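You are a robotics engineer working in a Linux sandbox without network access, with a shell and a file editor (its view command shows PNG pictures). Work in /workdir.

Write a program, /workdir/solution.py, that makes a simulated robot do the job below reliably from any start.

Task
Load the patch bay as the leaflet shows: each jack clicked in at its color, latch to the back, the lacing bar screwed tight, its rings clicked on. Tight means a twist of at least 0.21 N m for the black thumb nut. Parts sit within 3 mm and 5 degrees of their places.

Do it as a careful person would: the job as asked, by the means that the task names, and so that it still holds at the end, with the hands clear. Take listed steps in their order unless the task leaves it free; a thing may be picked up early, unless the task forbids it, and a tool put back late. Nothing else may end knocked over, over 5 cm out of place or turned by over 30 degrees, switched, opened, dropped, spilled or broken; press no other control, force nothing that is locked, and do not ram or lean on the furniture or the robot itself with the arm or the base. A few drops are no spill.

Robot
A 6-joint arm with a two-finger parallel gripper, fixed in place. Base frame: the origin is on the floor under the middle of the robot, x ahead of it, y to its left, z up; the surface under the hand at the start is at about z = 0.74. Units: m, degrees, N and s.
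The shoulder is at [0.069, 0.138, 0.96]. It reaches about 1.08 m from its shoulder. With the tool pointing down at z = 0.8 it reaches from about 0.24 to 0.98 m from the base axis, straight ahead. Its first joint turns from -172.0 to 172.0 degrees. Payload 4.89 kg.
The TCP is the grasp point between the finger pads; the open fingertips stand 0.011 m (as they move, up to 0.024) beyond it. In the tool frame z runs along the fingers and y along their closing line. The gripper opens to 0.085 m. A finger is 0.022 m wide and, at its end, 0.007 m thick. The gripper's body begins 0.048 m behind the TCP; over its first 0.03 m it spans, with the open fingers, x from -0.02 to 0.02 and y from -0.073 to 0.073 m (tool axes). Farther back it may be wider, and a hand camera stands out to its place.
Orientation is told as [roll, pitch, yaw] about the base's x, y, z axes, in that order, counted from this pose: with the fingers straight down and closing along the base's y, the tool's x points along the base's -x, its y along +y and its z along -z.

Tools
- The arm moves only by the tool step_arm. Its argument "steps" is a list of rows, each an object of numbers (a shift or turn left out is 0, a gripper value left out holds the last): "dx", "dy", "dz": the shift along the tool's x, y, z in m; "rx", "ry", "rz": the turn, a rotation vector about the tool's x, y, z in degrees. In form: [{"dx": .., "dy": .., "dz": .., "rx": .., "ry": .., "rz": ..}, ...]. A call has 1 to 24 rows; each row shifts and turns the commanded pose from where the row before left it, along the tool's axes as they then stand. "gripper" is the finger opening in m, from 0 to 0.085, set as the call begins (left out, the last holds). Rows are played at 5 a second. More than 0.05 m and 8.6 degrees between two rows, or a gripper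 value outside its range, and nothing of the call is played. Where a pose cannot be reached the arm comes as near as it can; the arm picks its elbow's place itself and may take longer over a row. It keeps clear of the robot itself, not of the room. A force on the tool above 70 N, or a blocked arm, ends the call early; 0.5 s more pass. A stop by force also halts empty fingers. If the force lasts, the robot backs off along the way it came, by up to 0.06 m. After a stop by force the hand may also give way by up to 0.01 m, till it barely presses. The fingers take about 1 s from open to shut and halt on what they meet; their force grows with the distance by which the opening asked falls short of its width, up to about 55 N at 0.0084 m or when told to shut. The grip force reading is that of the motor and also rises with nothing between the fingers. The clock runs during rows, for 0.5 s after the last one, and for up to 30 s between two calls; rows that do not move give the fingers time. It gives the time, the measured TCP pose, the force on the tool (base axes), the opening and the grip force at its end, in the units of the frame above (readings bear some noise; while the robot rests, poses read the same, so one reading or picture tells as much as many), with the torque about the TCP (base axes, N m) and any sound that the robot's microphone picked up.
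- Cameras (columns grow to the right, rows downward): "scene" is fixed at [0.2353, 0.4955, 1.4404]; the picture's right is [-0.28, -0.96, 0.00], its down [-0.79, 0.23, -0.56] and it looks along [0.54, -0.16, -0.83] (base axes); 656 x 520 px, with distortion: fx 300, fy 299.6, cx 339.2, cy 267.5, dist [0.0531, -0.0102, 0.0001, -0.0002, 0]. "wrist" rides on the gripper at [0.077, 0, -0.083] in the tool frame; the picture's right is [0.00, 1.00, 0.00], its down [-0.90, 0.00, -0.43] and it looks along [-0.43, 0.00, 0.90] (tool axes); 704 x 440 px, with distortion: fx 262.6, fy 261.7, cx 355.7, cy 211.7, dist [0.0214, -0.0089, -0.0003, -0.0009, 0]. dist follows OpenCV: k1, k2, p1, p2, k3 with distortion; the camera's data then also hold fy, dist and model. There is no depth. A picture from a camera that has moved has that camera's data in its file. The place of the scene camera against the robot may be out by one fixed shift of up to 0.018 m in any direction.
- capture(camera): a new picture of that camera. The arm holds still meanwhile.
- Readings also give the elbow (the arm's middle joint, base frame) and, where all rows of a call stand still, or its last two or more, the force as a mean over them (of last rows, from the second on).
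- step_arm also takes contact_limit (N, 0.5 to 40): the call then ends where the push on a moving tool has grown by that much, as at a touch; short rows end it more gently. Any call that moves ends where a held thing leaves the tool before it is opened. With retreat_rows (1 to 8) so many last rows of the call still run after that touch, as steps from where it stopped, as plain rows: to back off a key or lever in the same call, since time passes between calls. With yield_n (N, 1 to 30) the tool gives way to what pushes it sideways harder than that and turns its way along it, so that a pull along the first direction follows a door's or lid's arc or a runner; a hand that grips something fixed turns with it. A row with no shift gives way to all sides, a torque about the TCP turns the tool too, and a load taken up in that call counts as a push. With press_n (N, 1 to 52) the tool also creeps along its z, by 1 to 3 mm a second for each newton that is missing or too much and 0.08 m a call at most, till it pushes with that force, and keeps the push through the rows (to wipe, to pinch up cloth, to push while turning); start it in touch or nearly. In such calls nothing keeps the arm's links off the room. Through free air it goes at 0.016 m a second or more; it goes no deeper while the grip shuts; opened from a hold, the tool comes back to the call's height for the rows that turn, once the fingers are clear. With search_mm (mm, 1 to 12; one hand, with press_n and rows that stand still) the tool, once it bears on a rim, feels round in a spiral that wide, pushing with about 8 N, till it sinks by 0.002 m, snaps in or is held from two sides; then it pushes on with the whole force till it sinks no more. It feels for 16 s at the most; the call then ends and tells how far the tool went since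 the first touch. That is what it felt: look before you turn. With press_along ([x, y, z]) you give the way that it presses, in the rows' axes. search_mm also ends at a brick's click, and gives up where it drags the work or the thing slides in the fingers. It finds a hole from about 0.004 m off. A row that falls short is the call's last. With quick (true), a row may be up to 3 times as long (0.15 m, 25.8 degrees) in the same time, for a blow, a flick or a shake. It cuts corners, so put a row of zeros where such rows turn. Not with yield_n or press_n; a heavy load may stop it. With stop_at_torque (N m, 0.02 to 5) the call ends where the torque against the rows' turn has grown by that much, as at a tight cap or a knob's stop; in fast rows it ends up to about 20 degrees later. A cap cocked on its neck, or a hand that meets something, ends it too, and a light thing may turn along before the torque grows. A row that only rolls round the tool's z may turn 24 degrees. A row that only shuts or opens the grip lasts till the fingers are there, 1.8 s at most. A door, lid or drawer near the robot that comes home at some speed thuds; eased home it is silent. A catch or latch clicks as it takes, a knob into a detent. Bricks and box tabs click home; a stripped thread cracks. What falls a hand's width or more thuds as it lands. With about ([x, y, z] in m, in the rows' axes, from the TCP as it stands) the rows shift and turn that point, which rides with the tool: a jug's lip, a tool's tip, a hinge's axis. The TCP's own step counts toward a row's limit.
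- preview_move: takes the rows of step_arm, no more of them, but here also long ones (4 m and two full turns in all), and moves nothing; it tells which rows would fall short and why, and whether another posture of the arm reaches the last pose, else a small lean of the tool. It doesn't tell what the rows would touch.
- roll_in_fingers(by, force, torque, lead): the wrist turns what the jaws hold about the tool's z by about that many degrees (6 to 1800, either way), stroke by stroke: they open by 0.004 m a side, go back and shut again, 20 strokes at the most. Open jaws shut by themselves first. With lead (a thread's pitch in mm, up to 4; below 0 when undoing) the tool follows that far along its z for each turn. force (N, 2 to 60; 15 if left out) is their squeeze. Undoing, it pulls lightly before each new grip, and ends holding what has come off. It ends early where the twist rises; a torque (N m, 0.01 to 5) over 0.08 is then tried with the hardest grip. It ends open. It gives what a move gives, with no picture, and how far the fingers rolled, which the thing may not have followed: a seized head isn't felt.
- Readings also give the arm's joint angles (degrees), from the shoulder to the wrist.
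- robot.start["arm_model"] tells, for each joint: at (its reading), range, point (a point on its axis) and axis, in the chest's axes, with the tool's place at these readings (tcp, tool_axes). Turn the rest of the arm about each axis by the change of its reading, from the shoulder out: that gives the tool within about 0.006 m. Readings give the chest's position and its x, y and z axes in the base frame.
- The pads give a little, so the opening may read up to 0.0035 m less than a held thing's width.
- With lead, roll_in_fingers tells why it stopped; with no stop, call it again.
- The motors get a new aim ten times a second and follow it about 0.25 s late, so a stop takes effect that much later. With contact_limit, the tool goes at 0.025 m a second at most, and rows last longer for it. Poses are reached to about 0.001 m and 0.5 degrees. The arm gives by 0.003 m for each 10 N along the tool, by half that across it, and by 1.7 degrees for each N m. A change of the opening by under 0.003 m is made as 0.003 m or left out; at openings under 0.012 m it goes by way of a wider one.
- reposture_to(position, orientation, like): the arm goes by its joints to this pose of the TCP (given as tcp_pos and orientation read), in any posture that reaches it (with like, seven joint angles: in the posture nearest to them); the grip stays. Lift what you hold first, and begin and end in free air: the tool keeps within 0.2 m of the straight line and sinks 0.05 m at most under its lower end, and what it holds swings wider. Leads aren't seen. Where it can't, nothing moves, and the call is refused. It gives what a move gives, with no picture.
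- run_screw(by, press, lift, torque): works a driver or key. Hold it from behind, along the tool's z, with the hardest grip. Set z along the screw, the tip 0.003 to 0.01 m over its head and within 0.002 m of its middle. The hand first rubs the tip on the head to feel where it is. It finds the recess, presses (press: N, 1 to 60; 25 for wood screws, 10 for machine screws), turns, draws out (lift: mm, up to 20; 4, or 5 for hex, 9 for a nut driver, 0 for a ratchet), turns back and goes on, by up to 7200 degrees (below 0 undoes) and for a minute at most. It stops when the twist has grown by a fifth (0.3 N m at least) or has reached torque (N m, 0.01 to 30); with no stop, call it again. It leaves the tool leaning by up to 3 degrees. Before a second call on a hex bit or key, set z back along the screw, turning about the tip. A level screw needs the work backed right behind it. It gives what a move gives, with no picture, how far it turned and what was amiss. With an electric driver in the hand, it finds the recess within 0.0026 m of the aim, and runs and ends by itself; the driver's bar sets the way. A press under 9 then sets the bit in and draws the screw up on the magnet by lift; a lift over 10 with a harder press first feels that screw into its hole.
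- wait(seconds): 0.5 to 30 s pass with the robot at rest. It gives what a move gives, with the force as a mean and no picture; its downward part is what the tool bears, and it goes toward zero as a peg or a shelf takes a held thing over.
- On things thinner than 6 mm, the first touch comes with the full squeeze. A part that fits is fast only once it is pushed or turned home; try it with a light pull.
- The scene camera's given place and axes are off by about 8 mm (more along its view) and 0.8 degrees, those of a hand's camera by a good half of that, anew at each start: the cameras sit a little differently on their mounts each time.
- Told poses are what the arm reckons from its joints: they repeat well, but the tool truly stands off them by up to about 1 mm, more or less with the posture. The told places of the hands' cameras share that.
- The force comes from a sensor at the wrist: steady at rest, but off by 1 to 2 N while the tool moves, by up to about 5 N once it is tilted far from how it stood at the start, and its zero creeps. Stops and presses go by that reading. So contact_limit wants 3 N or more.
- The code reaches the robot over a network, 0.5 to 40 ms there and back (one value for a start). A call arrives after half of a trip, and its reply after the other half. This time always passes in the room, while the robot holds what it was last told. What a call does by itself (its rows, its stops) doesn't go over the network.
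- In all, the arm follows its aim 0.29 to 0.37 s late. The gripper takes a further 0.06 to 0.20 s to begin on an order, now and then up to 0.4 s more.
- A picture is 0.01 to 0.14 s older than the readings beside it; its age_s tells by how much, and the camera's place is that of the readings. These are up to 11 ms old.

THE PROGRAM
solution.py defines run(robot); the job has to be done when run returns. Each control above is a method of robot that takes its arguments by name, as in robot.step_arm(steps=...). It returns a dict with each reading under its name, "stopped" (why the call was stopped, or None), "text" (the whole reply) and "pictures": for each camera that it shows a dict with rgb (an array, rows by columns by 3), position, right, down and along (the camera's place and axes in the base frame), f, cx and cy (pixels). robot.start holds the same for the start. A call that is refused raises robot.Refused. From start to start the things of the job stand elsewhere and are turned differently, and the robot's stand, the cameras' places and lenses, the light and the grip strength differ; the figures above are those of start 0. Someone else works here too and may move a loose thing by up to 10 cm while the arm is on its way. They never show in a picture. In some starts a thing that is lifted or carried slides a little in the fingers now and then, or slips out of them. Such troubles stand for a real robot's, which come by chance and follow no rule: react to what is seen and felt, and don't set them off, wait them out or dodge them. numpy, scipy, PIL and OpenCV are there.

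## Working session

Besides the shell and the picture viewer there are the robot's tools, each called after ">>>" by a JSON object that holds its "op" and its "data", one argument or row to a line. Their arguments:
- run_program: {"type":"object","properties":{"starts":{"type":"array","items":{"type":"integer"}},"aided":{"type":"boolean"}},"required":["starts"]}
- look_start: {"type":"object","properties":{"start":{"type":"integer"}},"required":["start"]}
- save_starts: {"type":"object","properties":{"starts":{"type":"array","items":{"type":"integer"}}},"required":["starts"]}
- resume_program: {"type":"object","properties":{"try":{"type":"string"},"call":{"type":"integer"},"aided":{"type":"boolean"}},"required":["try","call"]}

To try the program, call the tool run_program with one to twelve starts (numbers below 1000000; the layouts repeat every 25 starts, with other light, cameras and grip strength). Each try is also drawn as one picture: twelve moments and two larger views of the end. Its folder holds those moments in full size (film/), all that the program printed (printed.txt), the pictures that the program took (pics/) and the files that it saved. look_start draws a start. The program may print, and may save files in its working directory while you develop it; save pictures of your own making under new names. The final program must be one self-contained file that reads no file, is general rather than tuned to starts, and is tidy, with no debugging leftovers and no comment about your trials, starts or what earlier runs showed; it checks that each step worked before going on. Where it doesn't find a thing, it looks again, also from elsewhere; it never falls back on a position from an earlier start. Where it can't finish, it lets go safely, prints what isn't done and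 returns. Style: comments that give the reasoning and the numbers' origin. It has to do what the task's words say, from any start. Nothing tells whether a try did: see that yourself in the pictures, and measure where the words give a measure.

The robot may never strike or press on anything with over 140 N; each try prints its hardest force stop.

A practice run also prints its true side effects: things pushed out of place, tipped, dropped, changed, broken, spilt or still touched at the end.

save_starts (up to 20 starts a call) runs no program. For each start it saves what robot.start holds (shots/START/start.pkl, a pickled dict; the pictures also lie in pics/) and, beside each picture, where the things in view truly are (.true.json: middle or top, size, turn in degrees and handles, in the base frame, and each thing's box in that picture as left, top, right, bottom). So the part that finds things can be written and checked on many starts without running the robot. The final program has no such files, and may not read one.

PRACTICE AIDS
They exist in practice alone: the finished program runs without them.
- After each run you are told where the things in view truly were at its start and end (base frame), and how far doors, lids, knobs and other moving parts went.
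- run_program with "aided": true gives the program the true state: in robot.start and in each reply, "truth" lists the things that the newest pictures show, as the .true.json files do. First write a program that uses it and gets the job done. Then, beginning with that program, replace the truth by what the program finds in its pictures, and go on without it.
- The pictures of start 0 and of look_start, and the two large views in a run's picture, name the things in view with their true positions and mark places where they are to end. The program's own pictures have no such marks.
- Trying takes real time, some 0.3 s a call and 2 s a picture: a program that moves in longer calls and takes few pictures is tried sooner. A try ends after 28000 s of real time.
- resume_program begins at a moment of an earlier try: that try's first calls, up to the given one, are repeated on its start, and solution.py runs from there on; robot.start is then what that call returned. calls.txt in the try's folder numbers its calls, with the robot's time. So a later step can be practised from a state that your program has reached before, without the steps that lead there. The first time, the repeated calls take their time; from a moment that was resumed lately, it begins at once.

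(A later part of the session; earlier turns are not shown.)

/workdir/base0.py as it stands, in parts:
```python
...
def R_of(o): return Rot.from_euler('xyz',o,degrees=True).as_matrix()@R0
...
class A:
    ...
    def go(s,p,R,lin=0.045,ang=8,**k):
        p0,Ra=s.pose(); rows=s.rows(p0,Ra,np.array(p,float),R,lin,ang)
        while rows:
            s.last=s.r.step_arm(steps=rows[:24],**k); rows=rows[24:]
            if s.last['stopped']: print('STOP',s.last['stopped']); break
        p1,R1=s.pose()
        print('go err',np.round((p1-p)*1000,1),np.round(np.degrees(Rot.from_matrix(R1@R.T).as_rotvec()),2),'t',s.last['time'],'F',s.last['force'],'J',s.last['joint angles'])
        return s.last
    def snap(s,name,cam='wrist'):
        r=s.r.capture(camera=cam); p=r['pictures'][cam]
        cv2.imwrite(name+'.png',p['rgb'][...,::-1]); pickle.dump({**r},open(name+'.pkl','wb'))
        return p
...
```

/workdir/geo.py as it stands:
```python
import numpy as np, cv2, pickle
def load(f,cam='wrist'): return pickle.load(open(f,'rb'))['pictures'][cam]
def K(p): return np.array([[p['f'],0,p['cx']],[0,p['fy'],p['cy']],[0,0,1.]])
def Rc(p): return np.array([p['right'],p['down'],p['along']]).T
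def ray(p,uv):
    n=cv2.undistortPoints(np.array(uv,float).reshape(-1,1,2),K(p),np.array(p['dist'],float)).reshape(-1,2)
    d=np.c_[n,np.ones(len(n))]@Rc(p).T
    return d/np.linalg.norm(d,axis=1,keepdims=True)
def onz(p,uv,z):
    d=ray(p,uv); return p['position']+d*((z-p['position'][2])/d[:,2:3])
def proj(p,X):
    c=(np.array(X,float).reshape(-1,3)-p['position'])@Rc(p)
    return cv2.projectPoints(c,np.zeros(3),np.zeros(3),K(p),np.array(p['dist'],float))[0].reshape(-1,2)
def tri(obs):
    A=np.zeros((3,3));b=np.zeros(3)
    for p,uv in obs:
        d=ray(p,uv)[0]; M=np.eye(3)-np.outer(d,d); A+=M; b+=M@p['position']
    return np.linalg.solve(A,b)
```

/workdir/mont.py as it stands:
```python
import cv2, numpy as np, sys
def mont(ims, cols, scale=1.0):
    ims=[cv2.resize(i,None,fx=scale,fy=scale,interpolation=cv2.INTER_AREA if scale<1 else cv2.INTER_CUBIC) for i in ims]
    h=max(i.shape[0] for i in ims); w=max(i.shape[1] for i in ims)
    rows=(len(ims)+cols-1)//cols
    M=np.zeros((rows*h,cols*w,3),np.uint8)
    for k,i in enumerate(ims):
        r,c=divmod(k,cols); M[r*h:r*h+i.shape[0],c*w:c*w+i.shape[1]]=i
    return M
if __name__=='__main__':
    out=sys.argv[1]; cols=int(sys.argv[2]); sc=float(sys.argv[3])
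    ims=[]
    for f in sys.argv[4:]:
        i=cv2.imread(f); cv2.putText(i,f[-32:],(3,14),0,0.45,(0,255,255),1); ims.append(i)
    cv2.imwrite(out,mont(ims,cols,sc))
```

View /workdir/v/a.png

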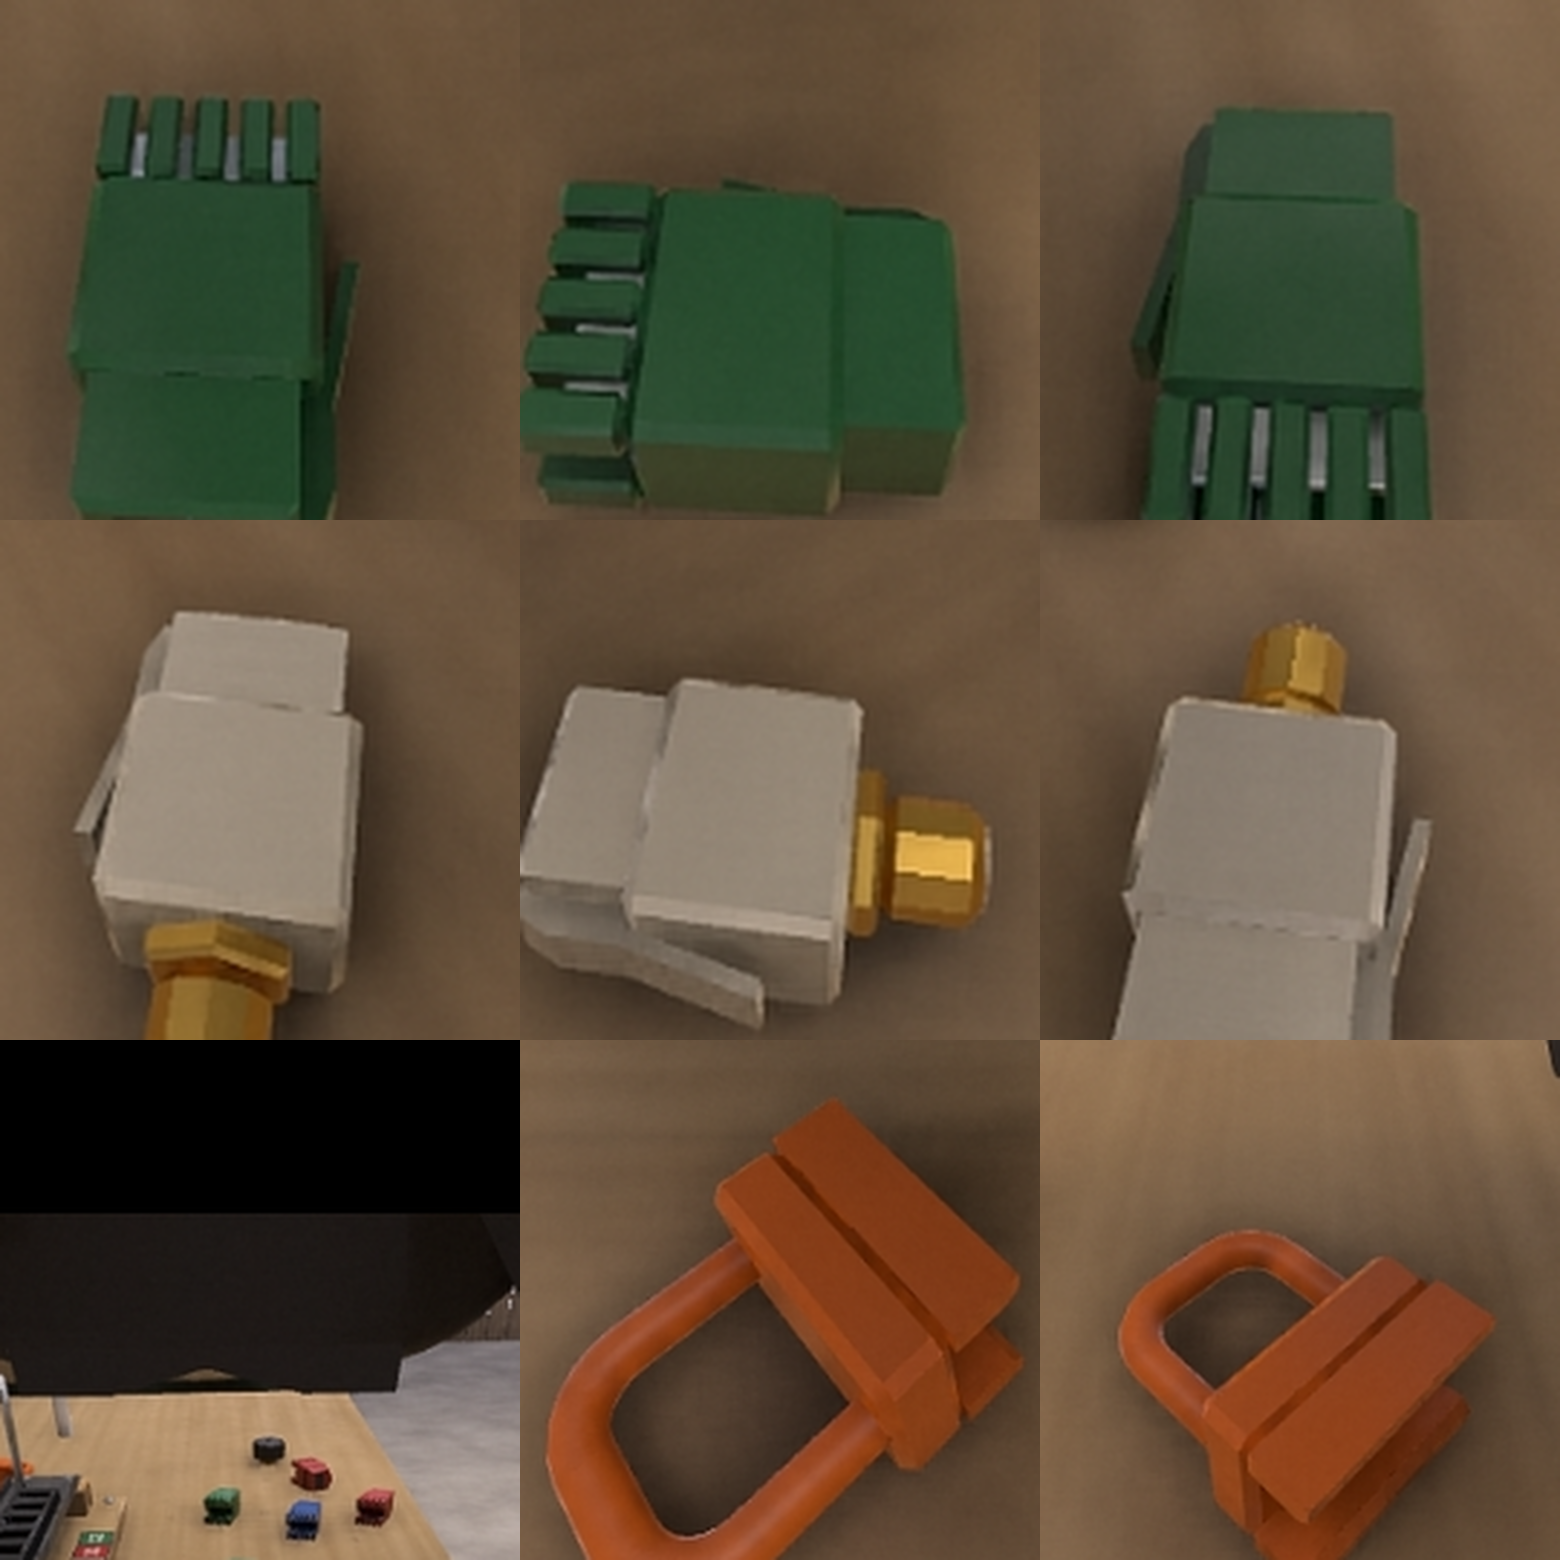

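View /workdir/v/b.png

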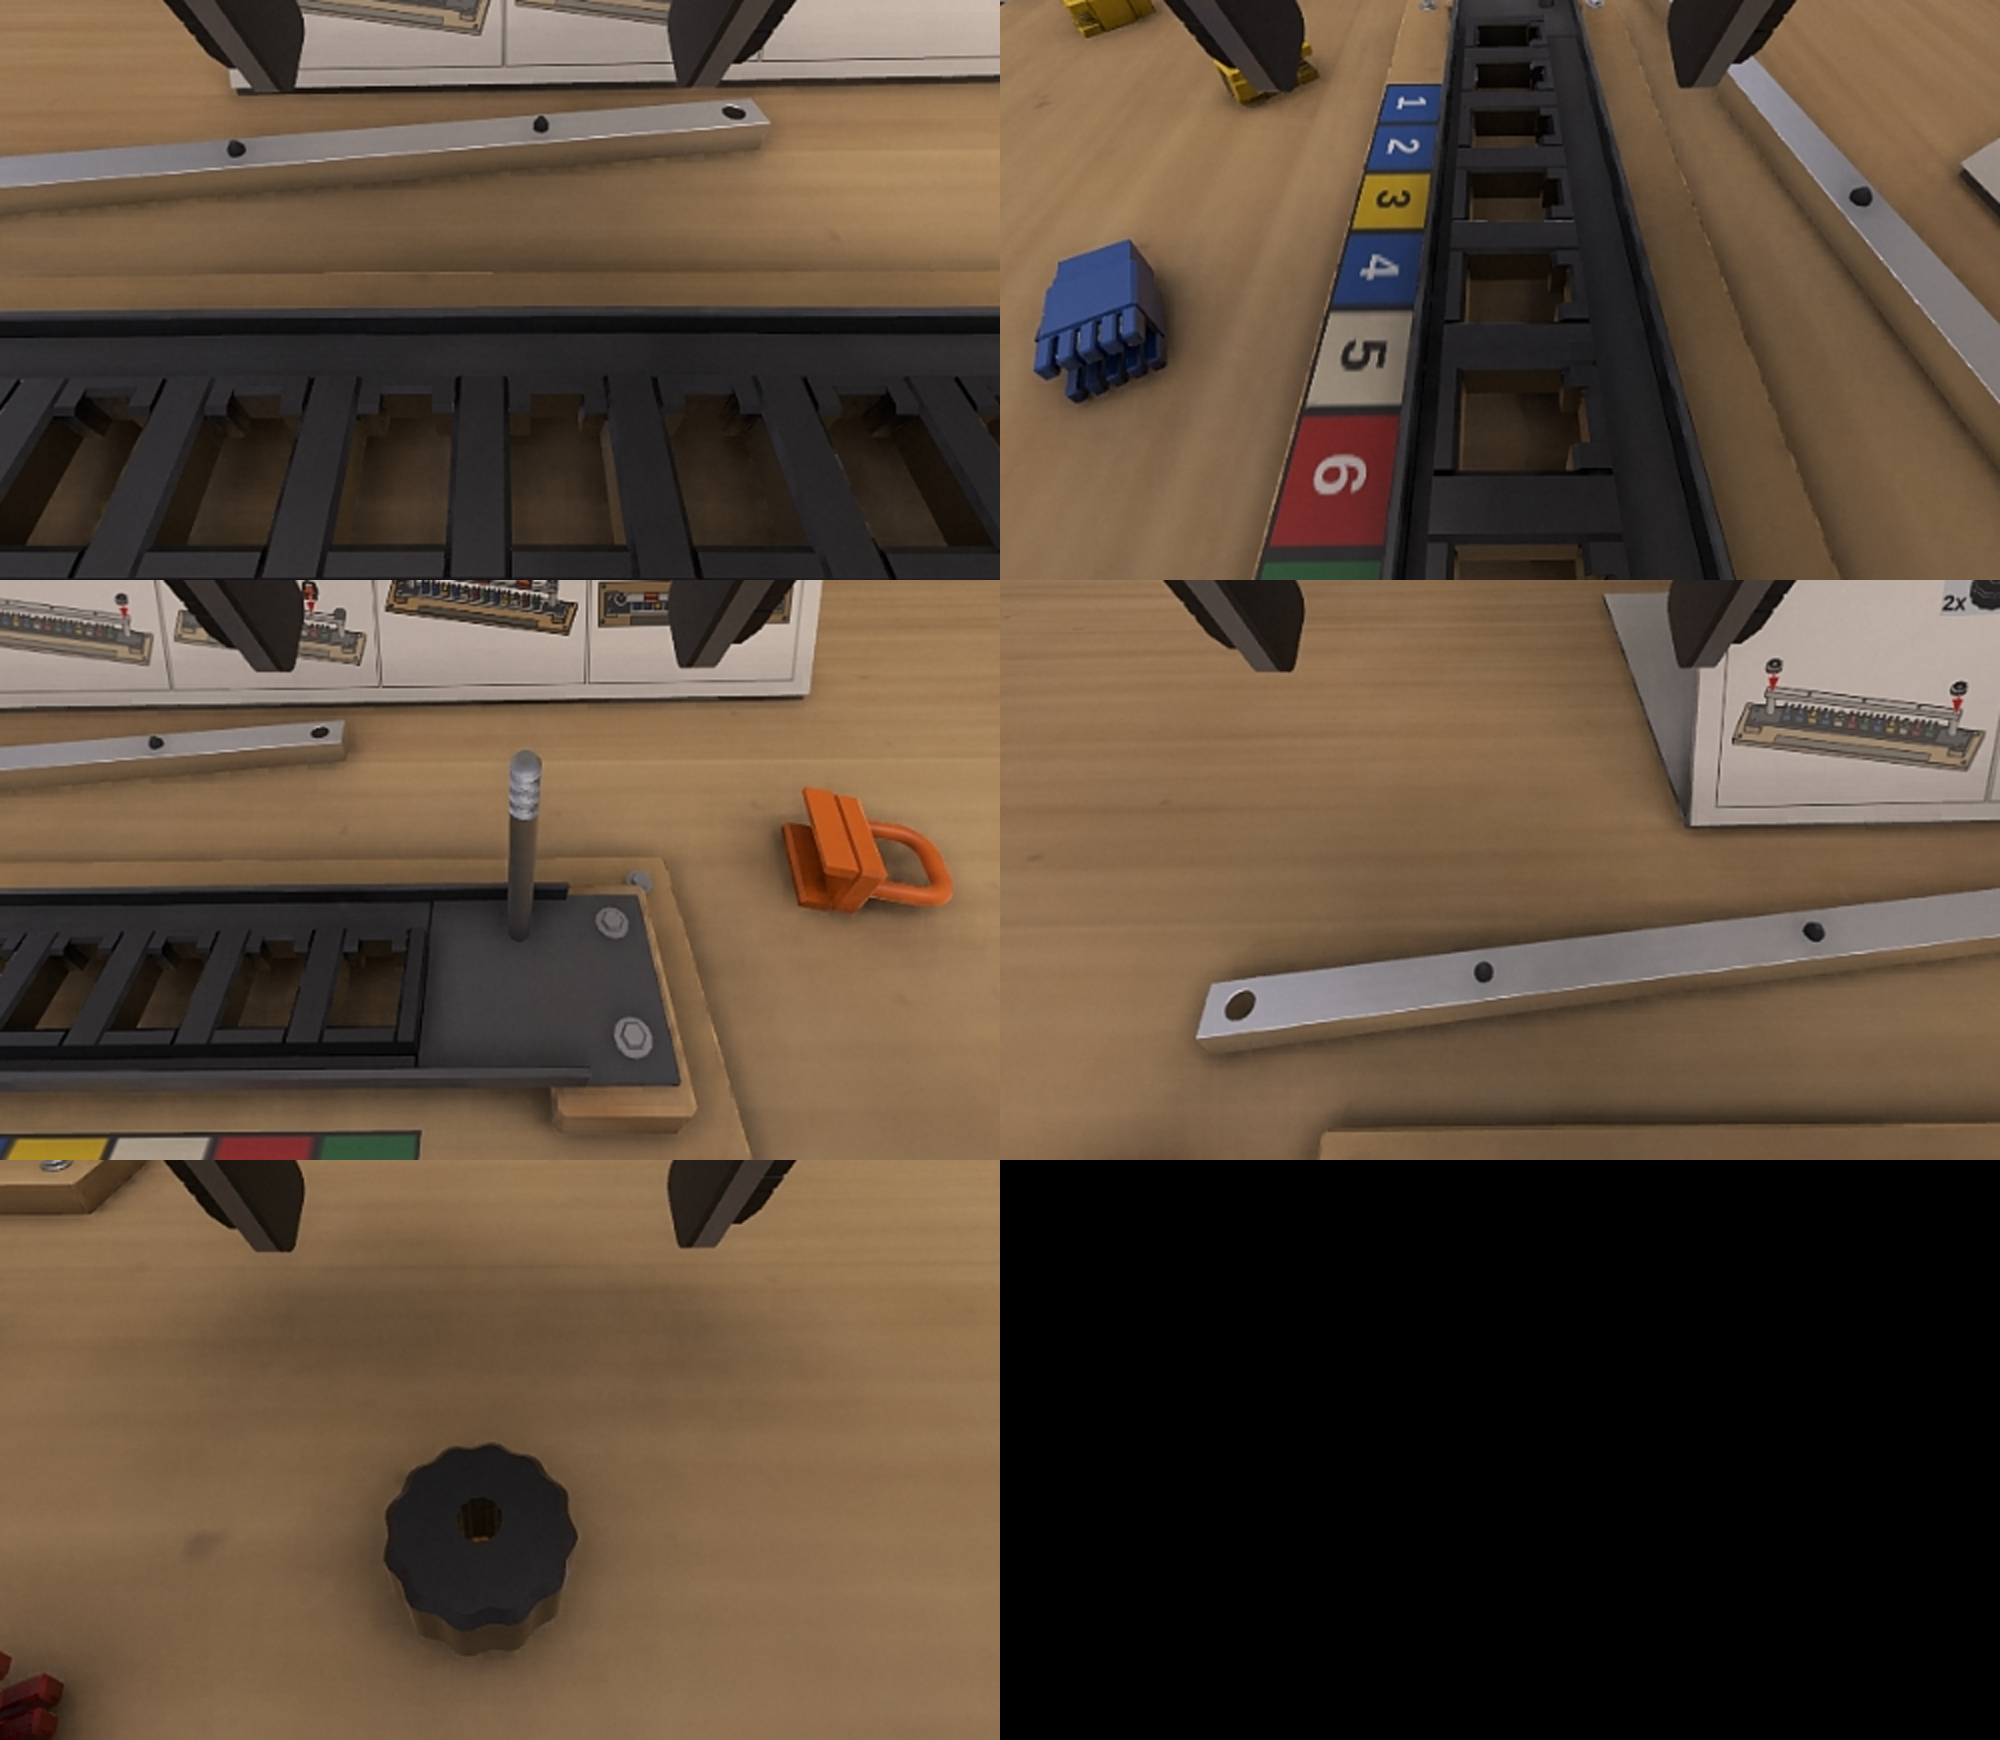

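```bash
cd /workdir; sed -n 22,32p runs/004_start0/printed.txt; ls -la --time-style=full-iso runs/004_start0/solution.py runs/004_start0/film.png runs/004_start0/B0.png runs/004_start0/L0_140.png
cat > kin0.py <<'E'
def rotm(v):
    return cv2.Rodrigues(np.asarray(v,float))[0]
def rotv(R):
    return Rot.from_matrix(R).as_rotvec()
class Kin:
    def __init__(s,start):
        m=start['arm_model']; k=[0,1,3,4,5,6]; s.k=k
        c=np.array(start['chest position']); 
        s.q0=np.radians(np.array(m['at'])[k]); s.lim=np.radians(np.array(m['range'])[k])
        s.pt=np.array(m['point'])[k]+c; s.ax=np.array(m['axis'])[k]; s.ax/=np.linalg.norm(s.ax,axis=1,keepdims=True)
        s.p0=np.array(m['tcp'])+c; s.R0=np.array(m['tool_axes']).T
    def fk(s,q):
        R=np.eye(3);t=np.zeros(3);P=[];W=[]
        for i in range(6):
            P.append(R@s.pt[i]+t);W.append(R@s.ax[i])
            Ri=rotm(s.ax[i]*(q[i]-s.q0[i])); t=t+R@(s.pt[i]-Ri@s.pt[i]); R=R@Ri
        return R@s.p0+t,R@s.R0,np.array(P),np.array(W)
E
cat base0.py kin0.py > solution.py; cat >> solution.py <<'E'
def run(robot):
    a=A(robot); kin=Kin(robot.start)
    def rep(tag,r):
        a.last=r
        p,R,_,_=kin.fk(np.radians(np.array(r['joint angles'])[kin.k]))
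        print(tag,r['time'],r['tcp_pos'],r['orientation'],r['force'],r['torque'],r['width'],r['grasp_force'],r['stopped'],'fk',np.round((p-r['tcp_pos'])*1000,1))
    R=R_of([0,0,0])
    rep('go',a.go([0.58,0.0,0.85],R))
    for i in range(3): rep('zero',robot.step_arm(steps=[{}]))
    rep('wait',robot.wait(seconds=1))
    for i in range(4): rep('dx.3',robot.step_arm(steps=[{'dx':0.0003}]))
    for i in range(2): rep('dx-20',robot.step_arm(steps=[{'dx':-0.02}])); rep('w',robot.wait(seconds=.5))
    for i in range(2): rep('dx20',robot.step_arm(steps=[{'dx':0.02},{}])); rep('w',robot.wait(seconds=.5))
    for i in range(3): rep('rz.2',robot.step_arm(steps=[{'rz':0.2}]))
    for w in [0.085,0.06,0.04,0.02,0.0]:
        a.go([0.58,0.0,0.772],R,gripper=w)
        rep('w',robot.step_arm(steps=[{}]*3))
        a.snap(f'F{int(w*1000)}')
        r=robot.step_arm(steps=[{'dz':0.002}]*14,contact_limit=4); rep('touch',r)
        rep('w',robot.wait(seconds=.5))
        if w==0:
            print(r['text'])
            for i in range(3): rep('push',robot.step_arm(steps=[{'dz':0.001},{},{}]))
    a.go([0.58,0.0,0.9],R,gripper=0.035)
    sc=robot.start['pictures']['scene']
    c=sc['position']+0.30*sc['along']+[0,0,-0.05]
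    a.go([0.5,0.3,1.1],R)
    for i,yaw in enumerate([-16+90,-16,-16+180]):
        if i==2: a.go(c,R_of([0,0,70]))
        a.go(c,R_of([0,0,yaw])); a.snap(f'G{i}','scene')
    a.go(c,R_of([0,0,74]))
    a.go(c+[0,0,0.05],R_of([56,0,74])); a.snap('G3','scene')
E
```

```text
go err [-0.  -0.4 -0.1] [0.05 0.18 0.03] t 36.6 F [1.1, 1.0, -1.4] J [24.6, 22.2, 0.0, 102.6, 110.2, 106.6, 131.7]
go err [ 0.3 -0.2 -0.1] [-0.14 -0.15  0.08] t 37.9 F [0.6, 0.3, -0.4] J [24.7, 31.0, 0.0, 106.8, 123.4, 106.9, 131.9]
go err [-0.1  0.1  0.1] [ 0.17 -0.14  0.04] t 39.2 F [-0.7, 0.3, -0.7] J [24.7, 22.1, 0.0, 102.8, 110.7, 106.8, 131.8]
go err [ -1.3 -48.2  -1.3] [ 0.1  -0.19 -1.63] t 42.1 F [0.0, 0.9, -0.8] J [50.0, 75.1, 0.0, 5.4, 63.2, 103.5, 143.7]
go err [ -1.9 -44.   83. ] [ 0.1  -0.19 -1.73] t 43.0 F [0.8, 0.1, -0.6] J [50.2, 77.8, 0.0, 1.6, 61.9, 103.4, 144.0]
go err [-0.4 -1.6 -0.2] [ 0.2  -0.1   0.04] t 44.0 F [0.6, 0.9, -1.0] J [50.1, 77.1, 0.0, 1.1, 61.1, 103.4, 143.9]
go err [ -66.5 -108.2   -0.7] [  0.53   0.1  -87.79] t 44.9 F [0.0, 0.7, -0.8] J [50.4, 77.3, 0.0, 1.1, 62.1, 104.4, 140.4]
go err [0.  0.6 0.1] [-0.   0.1  0.2] t 47.8 F [1.3, 0.5, -0.7] J [52.2, 78.7, 0.0, 19.8, 112.3, 107.1, 50.0]
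go err [-0.1 -0.1  0.8] [ 0.09 -0.1  -0.06] t 49.1 F [0.8, 0.5, 0.0] J [52.2, 76.0, 0.0, 11.4, 101.4, 107.1, 49.9]
go err [-0.3 -0.2  0. ] [0.1  0.19 0.28] t 52.2 F [1.4, -1.7, 0.5] J [49.9, 72.3, 0.0, 19.9, 109.2, 75.8, -38.2]
go err [0.4 0.3 0.1] [-0.   -0.28 -0.21] t 53.5 F [1.1, -1.7, 0.7] J [50.1, 76.3, 0.0, 25.7, 119.4, 76.4, -37.7]
-rw-r--r-- 1 agent agent  327089 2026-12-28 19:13:49.610641959 +0000 runs/004_start0/B0.png
-rw-r--r-- 1 agent agent  344458 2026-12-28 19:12:38.550639362 +0000 runs/004_start0/L0_140.png
-rw-r--r-- 1 agent agent 1182119 1970-01-01 00:00:00.000000000 +0000 runs/004_start0/film.png
-rw-r--r-- 1 agent agent    3110 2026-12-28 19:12:35.016484362 +0000 runs/004_start0/solution.py
```

>>> {"op": "run_program", "data": {
  "starts": [0]
}}

```text
start 0: the program ran to its end; ended at 76 s after 60 calls; force stops 0; side effects: none; picture: runs/005_start0/film.png
truly, at the start (base frame, m): lacing bar middle [0.747, 0.482, 0.748], turned -83.0 degrees; bar spacer middle [0.465, 0.464, 0.761], turned -88.0 degrees; bar spacer middle [0.68, -0.062, 0.761], turned -142.0 degrees; blue network jack middle [0.474, 0.229, 0.748], turned -103.0 degrees; blue network jack middle [0.546, 0.727, 0.748], turned 66.0 degrees; yellow network jack middle [0.452, 0.622, 0.748], turned 46.0 degrees; blue network jack middle [0.544, 0.449, 0.748], turned 119.0 degrees; cream coax coupler middle [0.465, 0.41, 0.748], turned -43.0 degrees; red network jack middle [0.421, 0.205, 0.748], turned -114.0 degrees; green network jack middle [0.523, 0.337, 0.748], turned -105.0 degrees; blue network jack middle [0.38, 0.665, 0.748], turned -179.0 degrees; yellow network jack middle [0.55, 0.562, 0.748], turned -134.0 degrees; cream coax coupler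 middle [0.468, 0.685, 0.748], turned 59.0 degrees; red network jack middle [0.456, 0.123, 0.748], turned 114.0 degrees; green network jack middle [0.53, 0.194, 0.748], turned -106.0 degrees; black thumb nut middle [0.655, 0.72, 0.749], turned -120.0 degrees
truly, at the end (base frame, m): lacing bar middle [0.747, 0.482, 0.748], turned -83.0 degrees; bar spacer middle [0.465, 0.464, 0.761], turned -88.0 degrees; bar spacer middle [0.68, -0.062, 0.761], turned -142.0 degrees; blue network jack middle [0.474, 0.229, 0.748], turned -103.0 degrees; blue network jack middle [0.546, 0.727, 0.748], turned 66.0 degrees; yellow network jack middle [0.452, 0.622, 0.748], turned 46.0 degrees; blue network jack middle [0.544, 0.449, 0.748], turned 119.0 degrees; cream coax coupler middle [0.465, 0.41, 0.748], turned -43.0 degrees; red network jack middle [0.421, 0.205, 0.748], turned -114.0 degrees; green network jack middle [0.523, 0.337, 0.748], turned -105.0 degrees; blue network jack middle [0.38, 0.665, 0.748], turned -179.0 degrees; yellow network jack middle [0.55, 0.562, 0.748], turned -134.0 degrees; cream coax coupler middle [0.468, 0.685, 0.748], turned 59.0 degrees; red network jack middle [0.456, 0.123, 0.748], turned 114.0 degrees; green network jack middle [0.53, 0.194, 0.748], turned -106.0 degrees; black thumb nut middle [0.655, 0.72, 0.749], turned -120.0 degrees
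] [-0.1, -0.4, 0.0] [0.8, 0.2, 0.1] [-0.02, 0.1, 0.01] 0.0203 0.1 None fk [-0.1  0.1 -0.1]
go err [ 0.3 -0.   0.2] [0.1 0.  0. ] t 46.2 F [0.6, 0.1, -0.1] J [-14.9, 26.1, 0.0, 120.5, 146.5, 90.0, -14.9]
w 47.5 [0.5803, -0.0, 0.7722] [0.1, 0.0, 0.0] [0.8, -0.1, -0.3] [0.01, 0.1, -0.01] 0.0 40.1 None fk [-0.  0.  0.]
touch 49.4 [0.58, 0.0001, 0.7631] [0.1, 0.1, 0.0] [1.2, -0.5, 0.5] [0.05, 0.13, 0.01] 0.0 40.0 stopped in row 7: the force on the tool changed by as much as was asked; the commanded pose now lies on the row's line, as far along as the tool got fk [-0.3  0.  -0.2]
w 50.4 [0.58, 0.0001, 0.7631] [0.1, 0.1, 0.0] [0.5, -0.5, 0.2] [0.05, 0.05, 0.01] 0.0 39.4 None fk [-0.3  0.  -0.2]
time: 49.4
tcp_pos: [0.58, 0.0001, 0.7631]
orientation: [0.1, 0.1, 0.0]
force: [1.2, -0.5, 0.5]
torque: [0.05, 0.13, 0.01]
width: 0.0
grasp_force: 40.0
joint angles: [-14.9, 27.3, 0.0, 120.7, 147.9, 90.0, -14.9]
elbow: [0.25, -0.044, 1.338]
joints allow a turn about the tool's z of: [190.0, -160.0]
chest position: [0.0, -0.0002, 0.96]
chest axes: [[1.0, 0.0, 0.0], [0.0, 1.0, 0.0], [0.0, 0.0, 1.0]]
stopped in row 7: the force on the tool changed by as much as was asked; the commanded pose now lies on the row's line, as far along as the tool got
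push 51.6 [0.58, 0.0001, 0.7631] [0.1, 0.1, 0.0] [0.3, -0.2, 3.1] [0.06, 0.11, -0.02] 0.0 40.2 None fk [ 0.7 -0.2  0.3]
push 52.9 [0.58, 0.0001, 0.7631] [0.1, 0.1, 0.0] [-0.4, -0.2, 5.2] [0.07, 0.12, 0.0] 0.0 39.7 None fk [ 0.7 -0.2  0.3]
push 54.2 [0.58, 0.0001, 0.7631] [0.0, 0.0, 0.0] [-0.8, 0.1, 8.0] [0.07, 0.17, 0.0] 0.0 40.0 None fk [ 0.7 -0.2  0.3]
go err [ 0.  -0.1 -2.8] [0. 0. 0.] t 55.7 F [0.5, -0.3, -0.6] J [-14.9, 12.2, 0.0, 114.9, 127.1, 90.0, -14.9]
go err [1.7 0.1 0.4] [-0.1  0.   0. ] t 58.2 F [0.3, -0.3, -0.5] J [19.7, 3.7, 0.0, 92.4, 96.1, 90.1, 19.8]
go err [-0.5 -0.4  0.1] [-0.07  0.12 -0.  ] t 60.9 F [1.1, -0.5, 0.1] J [39.3, 7.1, 0.0, 82.5, 89.4, 90.0, -34.7]
go err [0.3 0.  0.1] [ 0.1  -0.03 -0.1 ] t 64.0 F [1.2, -0.7, 0.0] J [39.2, 7.1, 0.0, 82.6, 89.7, 89.9, 55.3]
go err [ 0.4  0.  -0. ] [0.1  0.28 0.1 ] t 66.9 F [1.4, -0.4, 0.1] J [39.1, 7.2, 0.0, 82.4, 89.4, 89.7, -31.0]
go err [ 0.2  0.  -0. ] [-0.08 -0.29 -0.  ] t 70.0 F [0.8, -0.5, -0.4] J [39.3, 7.0, 0.0, 82.7, 89.9, 90.3, -124.7]
go err [ 0.3  0.  -0.1] [-0.1   0.03 -0.1 ] t 73.1 F [0.5, -0.2, -0.3] J [39.2, 7.2, 0.0, 82.5, 89.5, 90.0, -34.7]
go err [0.9 0.2 0.5] [ 0.36 -0.21 -0.  ] t 75.5 F [0.7, -2.4, 0.9] J [24.8, 26.9, 0.0, 53.8, 32.5, 57.1, -64.5]
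```

```bash
cd /workdir; head -52 runs/005_start0/printed.txt | cut -c1-150; python3 - <<'E'
import cv2,glob
from mont import mont
from geo import *
ims=[]
for n in ['G0','G1','G2','G3']:
    ims.append(cv2.imread(f'runs/005_start0/{n}.png')[40:400,140:540])
cv2.imwrite('v/a.png',mont(ims,2,2))
E
```

```text
go err [0.  0.2 0.3] [0.1 0.  0. ] t 1.9 F [0.7, -0.3, -0.4] J [-14.9, 16.8, 0.0, 117.6, 134.3, 89.9, -14.9]
go 1.9 [0.58, 0.0002, 0.8503] [0.1, 0.0, 0.0] [0.7, -0.3, -0.4] [0.01, 0.08, 0.01] 0.085 0.0 None fk [ 0.1  0.3 -0.1]
zero 2.8 [0.5799, 0.0005, 0.8503] [0.1, 0.0, 0.0] [0.6, -0.1, 0.1] [-0.01, 0.06, 0.01] 0.085 0.0 None fk [-0.4 -0.3 -0.5]
zero 3.7 [0.5799, 0.0005, 0.8503] [0.1, 0.0, 0.0] [0.7, 0.2, 0.2] [-0.04, 0.09, 0.02] 0.085 0.1 None fk [-0.4 -0.3 -0.5]
zero 4.6 [0.5799, 0.0005, 0.8504] [0.1, 0.0, 0.0] [0.6, 0.1, 0.1] [-0.04, 0.06, 0.01] 0.085 0.0 None fk [-0.4 -0.3 -0.6]
wait 6.1 [0.5799, 0.0005, 0.8503] [0.1, 0.0, 0.0] [0.7, 0.3, -0.1] [-0.06, 0.07, 0.01] 0.085 0.1 None fk [-0.4 -0.3 -0.5]
dx.3 6.9 [0.5799, 0.0005, 0.8504] [0.1, 0.0, 0.0] [1.0, 0.1, 0.1] [-0.04, 0.12, 0.01] 0.085 0.0 None fk [-0.4 -0.3 -0.6]
dx.3 7.8 [0.5789, 0.0009, 0.8504] [0.1, 0.0, 0.0] [0.7, 0.0, 0.3] [-0.02, 0.08, 0.0] 0.085 0.1 None fk [ 0.1 -0.6  0.4]
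dx.3 8.7 [0.579, 0.0009, 0.8505] [0.1, 0.0, 0.0] [0.7, 0.0, 0.1] [-0.03, 0.07, 0.01] 0.085 0.0 None fk [ 0.  -0.6  0.3]
dx.3 9.6 [0.5789, 0.0009, 0.8505] [0.1, 0.0, 0.0] [0.9, 0.1, 0.3] [-0.04, 0.1, 0.0] 0.085 0.1 None fk [ 0.1 -0.6  0.3]
dx-20 10.5 [0.5983, 0.0005, 0.8496] [0.0, 0.1, 0.0] [1.1, -0.7, 0.0] [0.06, 0.13, -0.04] 0.085 0.1 None fk [-0.3  0.4 -0.2]
w 11.5 [0.5983, 0.0004, 0.8496] [0.1, 0.0, 0.0] [0.5, -0.6, 0.0] [0.04, 0.05, -0.04] 0.085 0.1 None fk [ 0.1 -0.5 -0. ]
dx-20 12.3 [0.6186, 0.0001, 0.8499] [0.0, 0.1, 0.0] [0.6, 0.1, -0.2] [-0.01, 0.05, -0.02] 0.085 0.0 None fk [-0.3 -0.5 -0.1]
w 13.3 [0.6185, 0.0001, 0.8499] [0.1, 0.0, 0.0] [0.4, -0.1, -0.4] [0.0, 0.02, -0.03] 0.085 0.0 None fk [-0.6 -0.3 -0.6]
dx20 14.4 [0.5981, 0.0007, 0.8499] [0.1, 0.0, 0.0] [1.1, -0.2, -0.2] [0.05, 0.13, -0.01] 0.085 0.1 None fk [ 0.4 -0.4 -0.3]
w 15.4 [0.5983, 0.0005, 0.8499] [0.1, 0.0, 0.0] [1.2, 0.3, -0.6] [-0.03, 0.15, -0.01] 0.085 0.0 None fk [-0.3 -0.5 -0.5]
dx20 16.5 [0.5788, 0.0005, 0.8499] [0.1, 0.0, 0.0] [1.2, -0.4, -0.1] [0.06, 0.15, 0.0] 0.085 0.1 None fk [ 0.1  0.3 -0.2]
w 17.5 [0.5789, 0.0006, 0.8498] [0.1, 0.0, 0.0] [1.3, -0.3, 0.1] [0.03, 0.16, 0.0] 0.085 0.1 None fk [-0.5 -0.1 -0.3]
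rz.2 18.4 [0.5789, 0.0005, 0.8499] [0.1, 0.0, 0.0] [1.2, -0.1, -0.3] [0.01, 0.15, -0.01] 0.085 0.0 None fk [-0.5  0.  -0.4]
rz.2 19.3 [0.5789, 0.0006, 0.8499] [0.1, 0.0, -0.6] [0.7, -0.2, -0.2] [0.03, 0.08, 0.0] 0.085 0.1 None fk [-0.4  0.3 -0.4]
rz.2 20.2 [0.5789, 0.0006, 0.8499] [0.1, 0.0, -0.5] [0.9, -0.8, -0.3] [0.11, 0.09, 0.0] 0.085 0.0 None fk [-0.4  0.3 -0.4]
go err [ 0.  -0.8  0.8] [ 0.1  0.1 -0. ] t 21.2 F [0.1, -0.1, 0.4] J [-15.0, 26.0, 0.0, 120.5, 146.4, 90.0, -15.0]
w 22.5 [0.5797, -0.0005, 0.7727] [0.1, 0.1, 0.0] [0.1, -0.2, -0.1] [0.02, -0.01, 0.0] 0.085 0.1 None fk [-0.4  0.3 -0.3]
touch 25.8 [0.5797, -0.0004, 0.75] [0.0, 0.1, 0.0] [0.7, -0.5, 1.1] [0.05, 0.06, 0.01] 0.085 0.2 stopped in row 14: the force on the tool changed by a
w 26.8 [0.5797, -0.0004, 0.75] [0.0, 0.1, 0.0] [0.5, -0.8, 0.6] [0.08, 0.06, 0.0] 0.085 0.0 None fk [ 0.4 -0.5  0.4]
go err [-0.4  0.6  0.1] [0. 0. 0.] t 28.3 F [1.1, -0.2, -0.2] J [-14.9, 26.1, 0.0, 120.6, 146.6, 90.0, -14.9]
w 29.6 [0.5796, 0.0006, 0.7721] [0.0, 0.1, 0.0] [1.0, -0.7, -0.4] [0.1, 0.12, -0.02] 0.0605 0.0 None fk [-0.3 -0.3 -0.4]
touch 32.0 [0.5805, 0.0001, 0.7582] [0.0, 0.1, 0.0] [0.6, 0.0, 0.6] [0.0, 0.02, 0.0] 0.0605 0.2 stopped in row 9: the force on the tool changed by as 
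w 33.0 [0.5805, 0.0001, 0.7582] [0.0, 0.1, 0.0] [0.5, -0.4, 0.6] [0.05, 0.05, 0.0] 0.0605 0.0 None fk [-0.3 -0.1 -0.2]
go err [-0.4 -0.3 -0.3] [0. 0. 0.] t 34.6 F [0.5, -0.4, -0.5] J [-15.0, 26.1, 0.0, 120.6, 146.7, 90.0, -15.0]
w 35.9 [0.5795, -0.0003, 0.7717] [0.0, 0.0, 0.0] [0.6, -0.8, -0.3] [0.09, 0.06, -0.01] 0.0406 0.1 None fk [ 0.2 -0.5  0.1]
touch 37.9 [0.5792, -0.0001, 0.7618] [0.0, 0.1, 0.0] [0.8, -0.1, 0.3] [0.01, 0.1, 0.0] 0.0406 0.0 stopped in row 8: the force on the tool changed by a
w 38.9 [0.5792, -0.0001, 0.7618] [0.0, 0.1, 0.0] [0.7, 0.0, 0.0] [-0.01, 0.1, -0.01] 0.0406 0.0 None fk [ 0.5 -0.6  0.2]
go err [-0.1  0.  -0.3] [-0.1 -0.4 -0. ] t 40.5 F [0.6, 0.0, -0.3] J [-14.9, 26.1, 0.0, 120.9, 147.4, 90.0, -14.9]
w 41.8 [0.5799, 0.0, 0.7717] [-0.1, -0.4, 0.0] [0.9, -0.3, -0.2] [0.04, 0.1, -0.03] 0.0203 0.2 None fk [-0.2  0.2 -0.3]
touch 43.6 [0.5801, -0.0, 0.7635] [-0.1, -0.4, 0.0] [0.9, 0.1, 0.6] [0.0, 0.14, 0.02] 0.0203 0.1 stopped in row 7: the force on the tool changed by as
w 44.6 [0.5801, -0.0, 0.7635] [-0.1, -0.4, 0.0] [0.8, 0.2, 0.1] [-0.02, 0.1, 0.01] 0.0203 0.1 None fk [-0.1  0.1 -0.1]
go err [ 0.3 -0.   0.2] [0.1 0.  0. ] t 46.2 F [0.6, 0.1, -0.1] J [-14.9, 26.1, 0.0, 120.5, 146.5, 90.0, -14.9]
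w 47.5 [0.5803, -0.0, 0.7722] [0.1, 0.0, 0.0] [0.8, -0.1, -0.3] [0.01, 0.1, -0.01] 0.0 40.1 None fk [-0.  0.  0.]
touch 49.4 [0.58, 0.0001, 0.7631] [0.1, 0.1, 0.0] [1.2, -0.5, 0.5] [0.05, 0.13, 0.01] 0.0 40.0 stopped in row 7: the force on the tool changed by as m
w 50.4 [0.58, 0.0001, 0.7631] [0.1, 0.1, 0.0] [0.5, -0.5, 0.2] [0.05, 0.05, 0.01] 0.0 39.4 None fk [-0.3  0.  -0.2]
time: 49.4
tcp_pos: [0.58, 0.0001, 0.7631]
orientation: [0.1, 0.1, 0.0]
force: [1.2, -0.5, 0.5]
torque: [0.05, 0.13, 0.01]
width: 0.0
grasp_force: 40.0
joint angles: [-14.9, 27.3, 0.0, 120.7, 147.9, 90.0, -14.9]
elbow: [0.25, -0.044, 1.338]
joints allow a turn about the tool's z of: [190.0, -160.0]
chest position: [0.0, -0.0002, 0.96]
```

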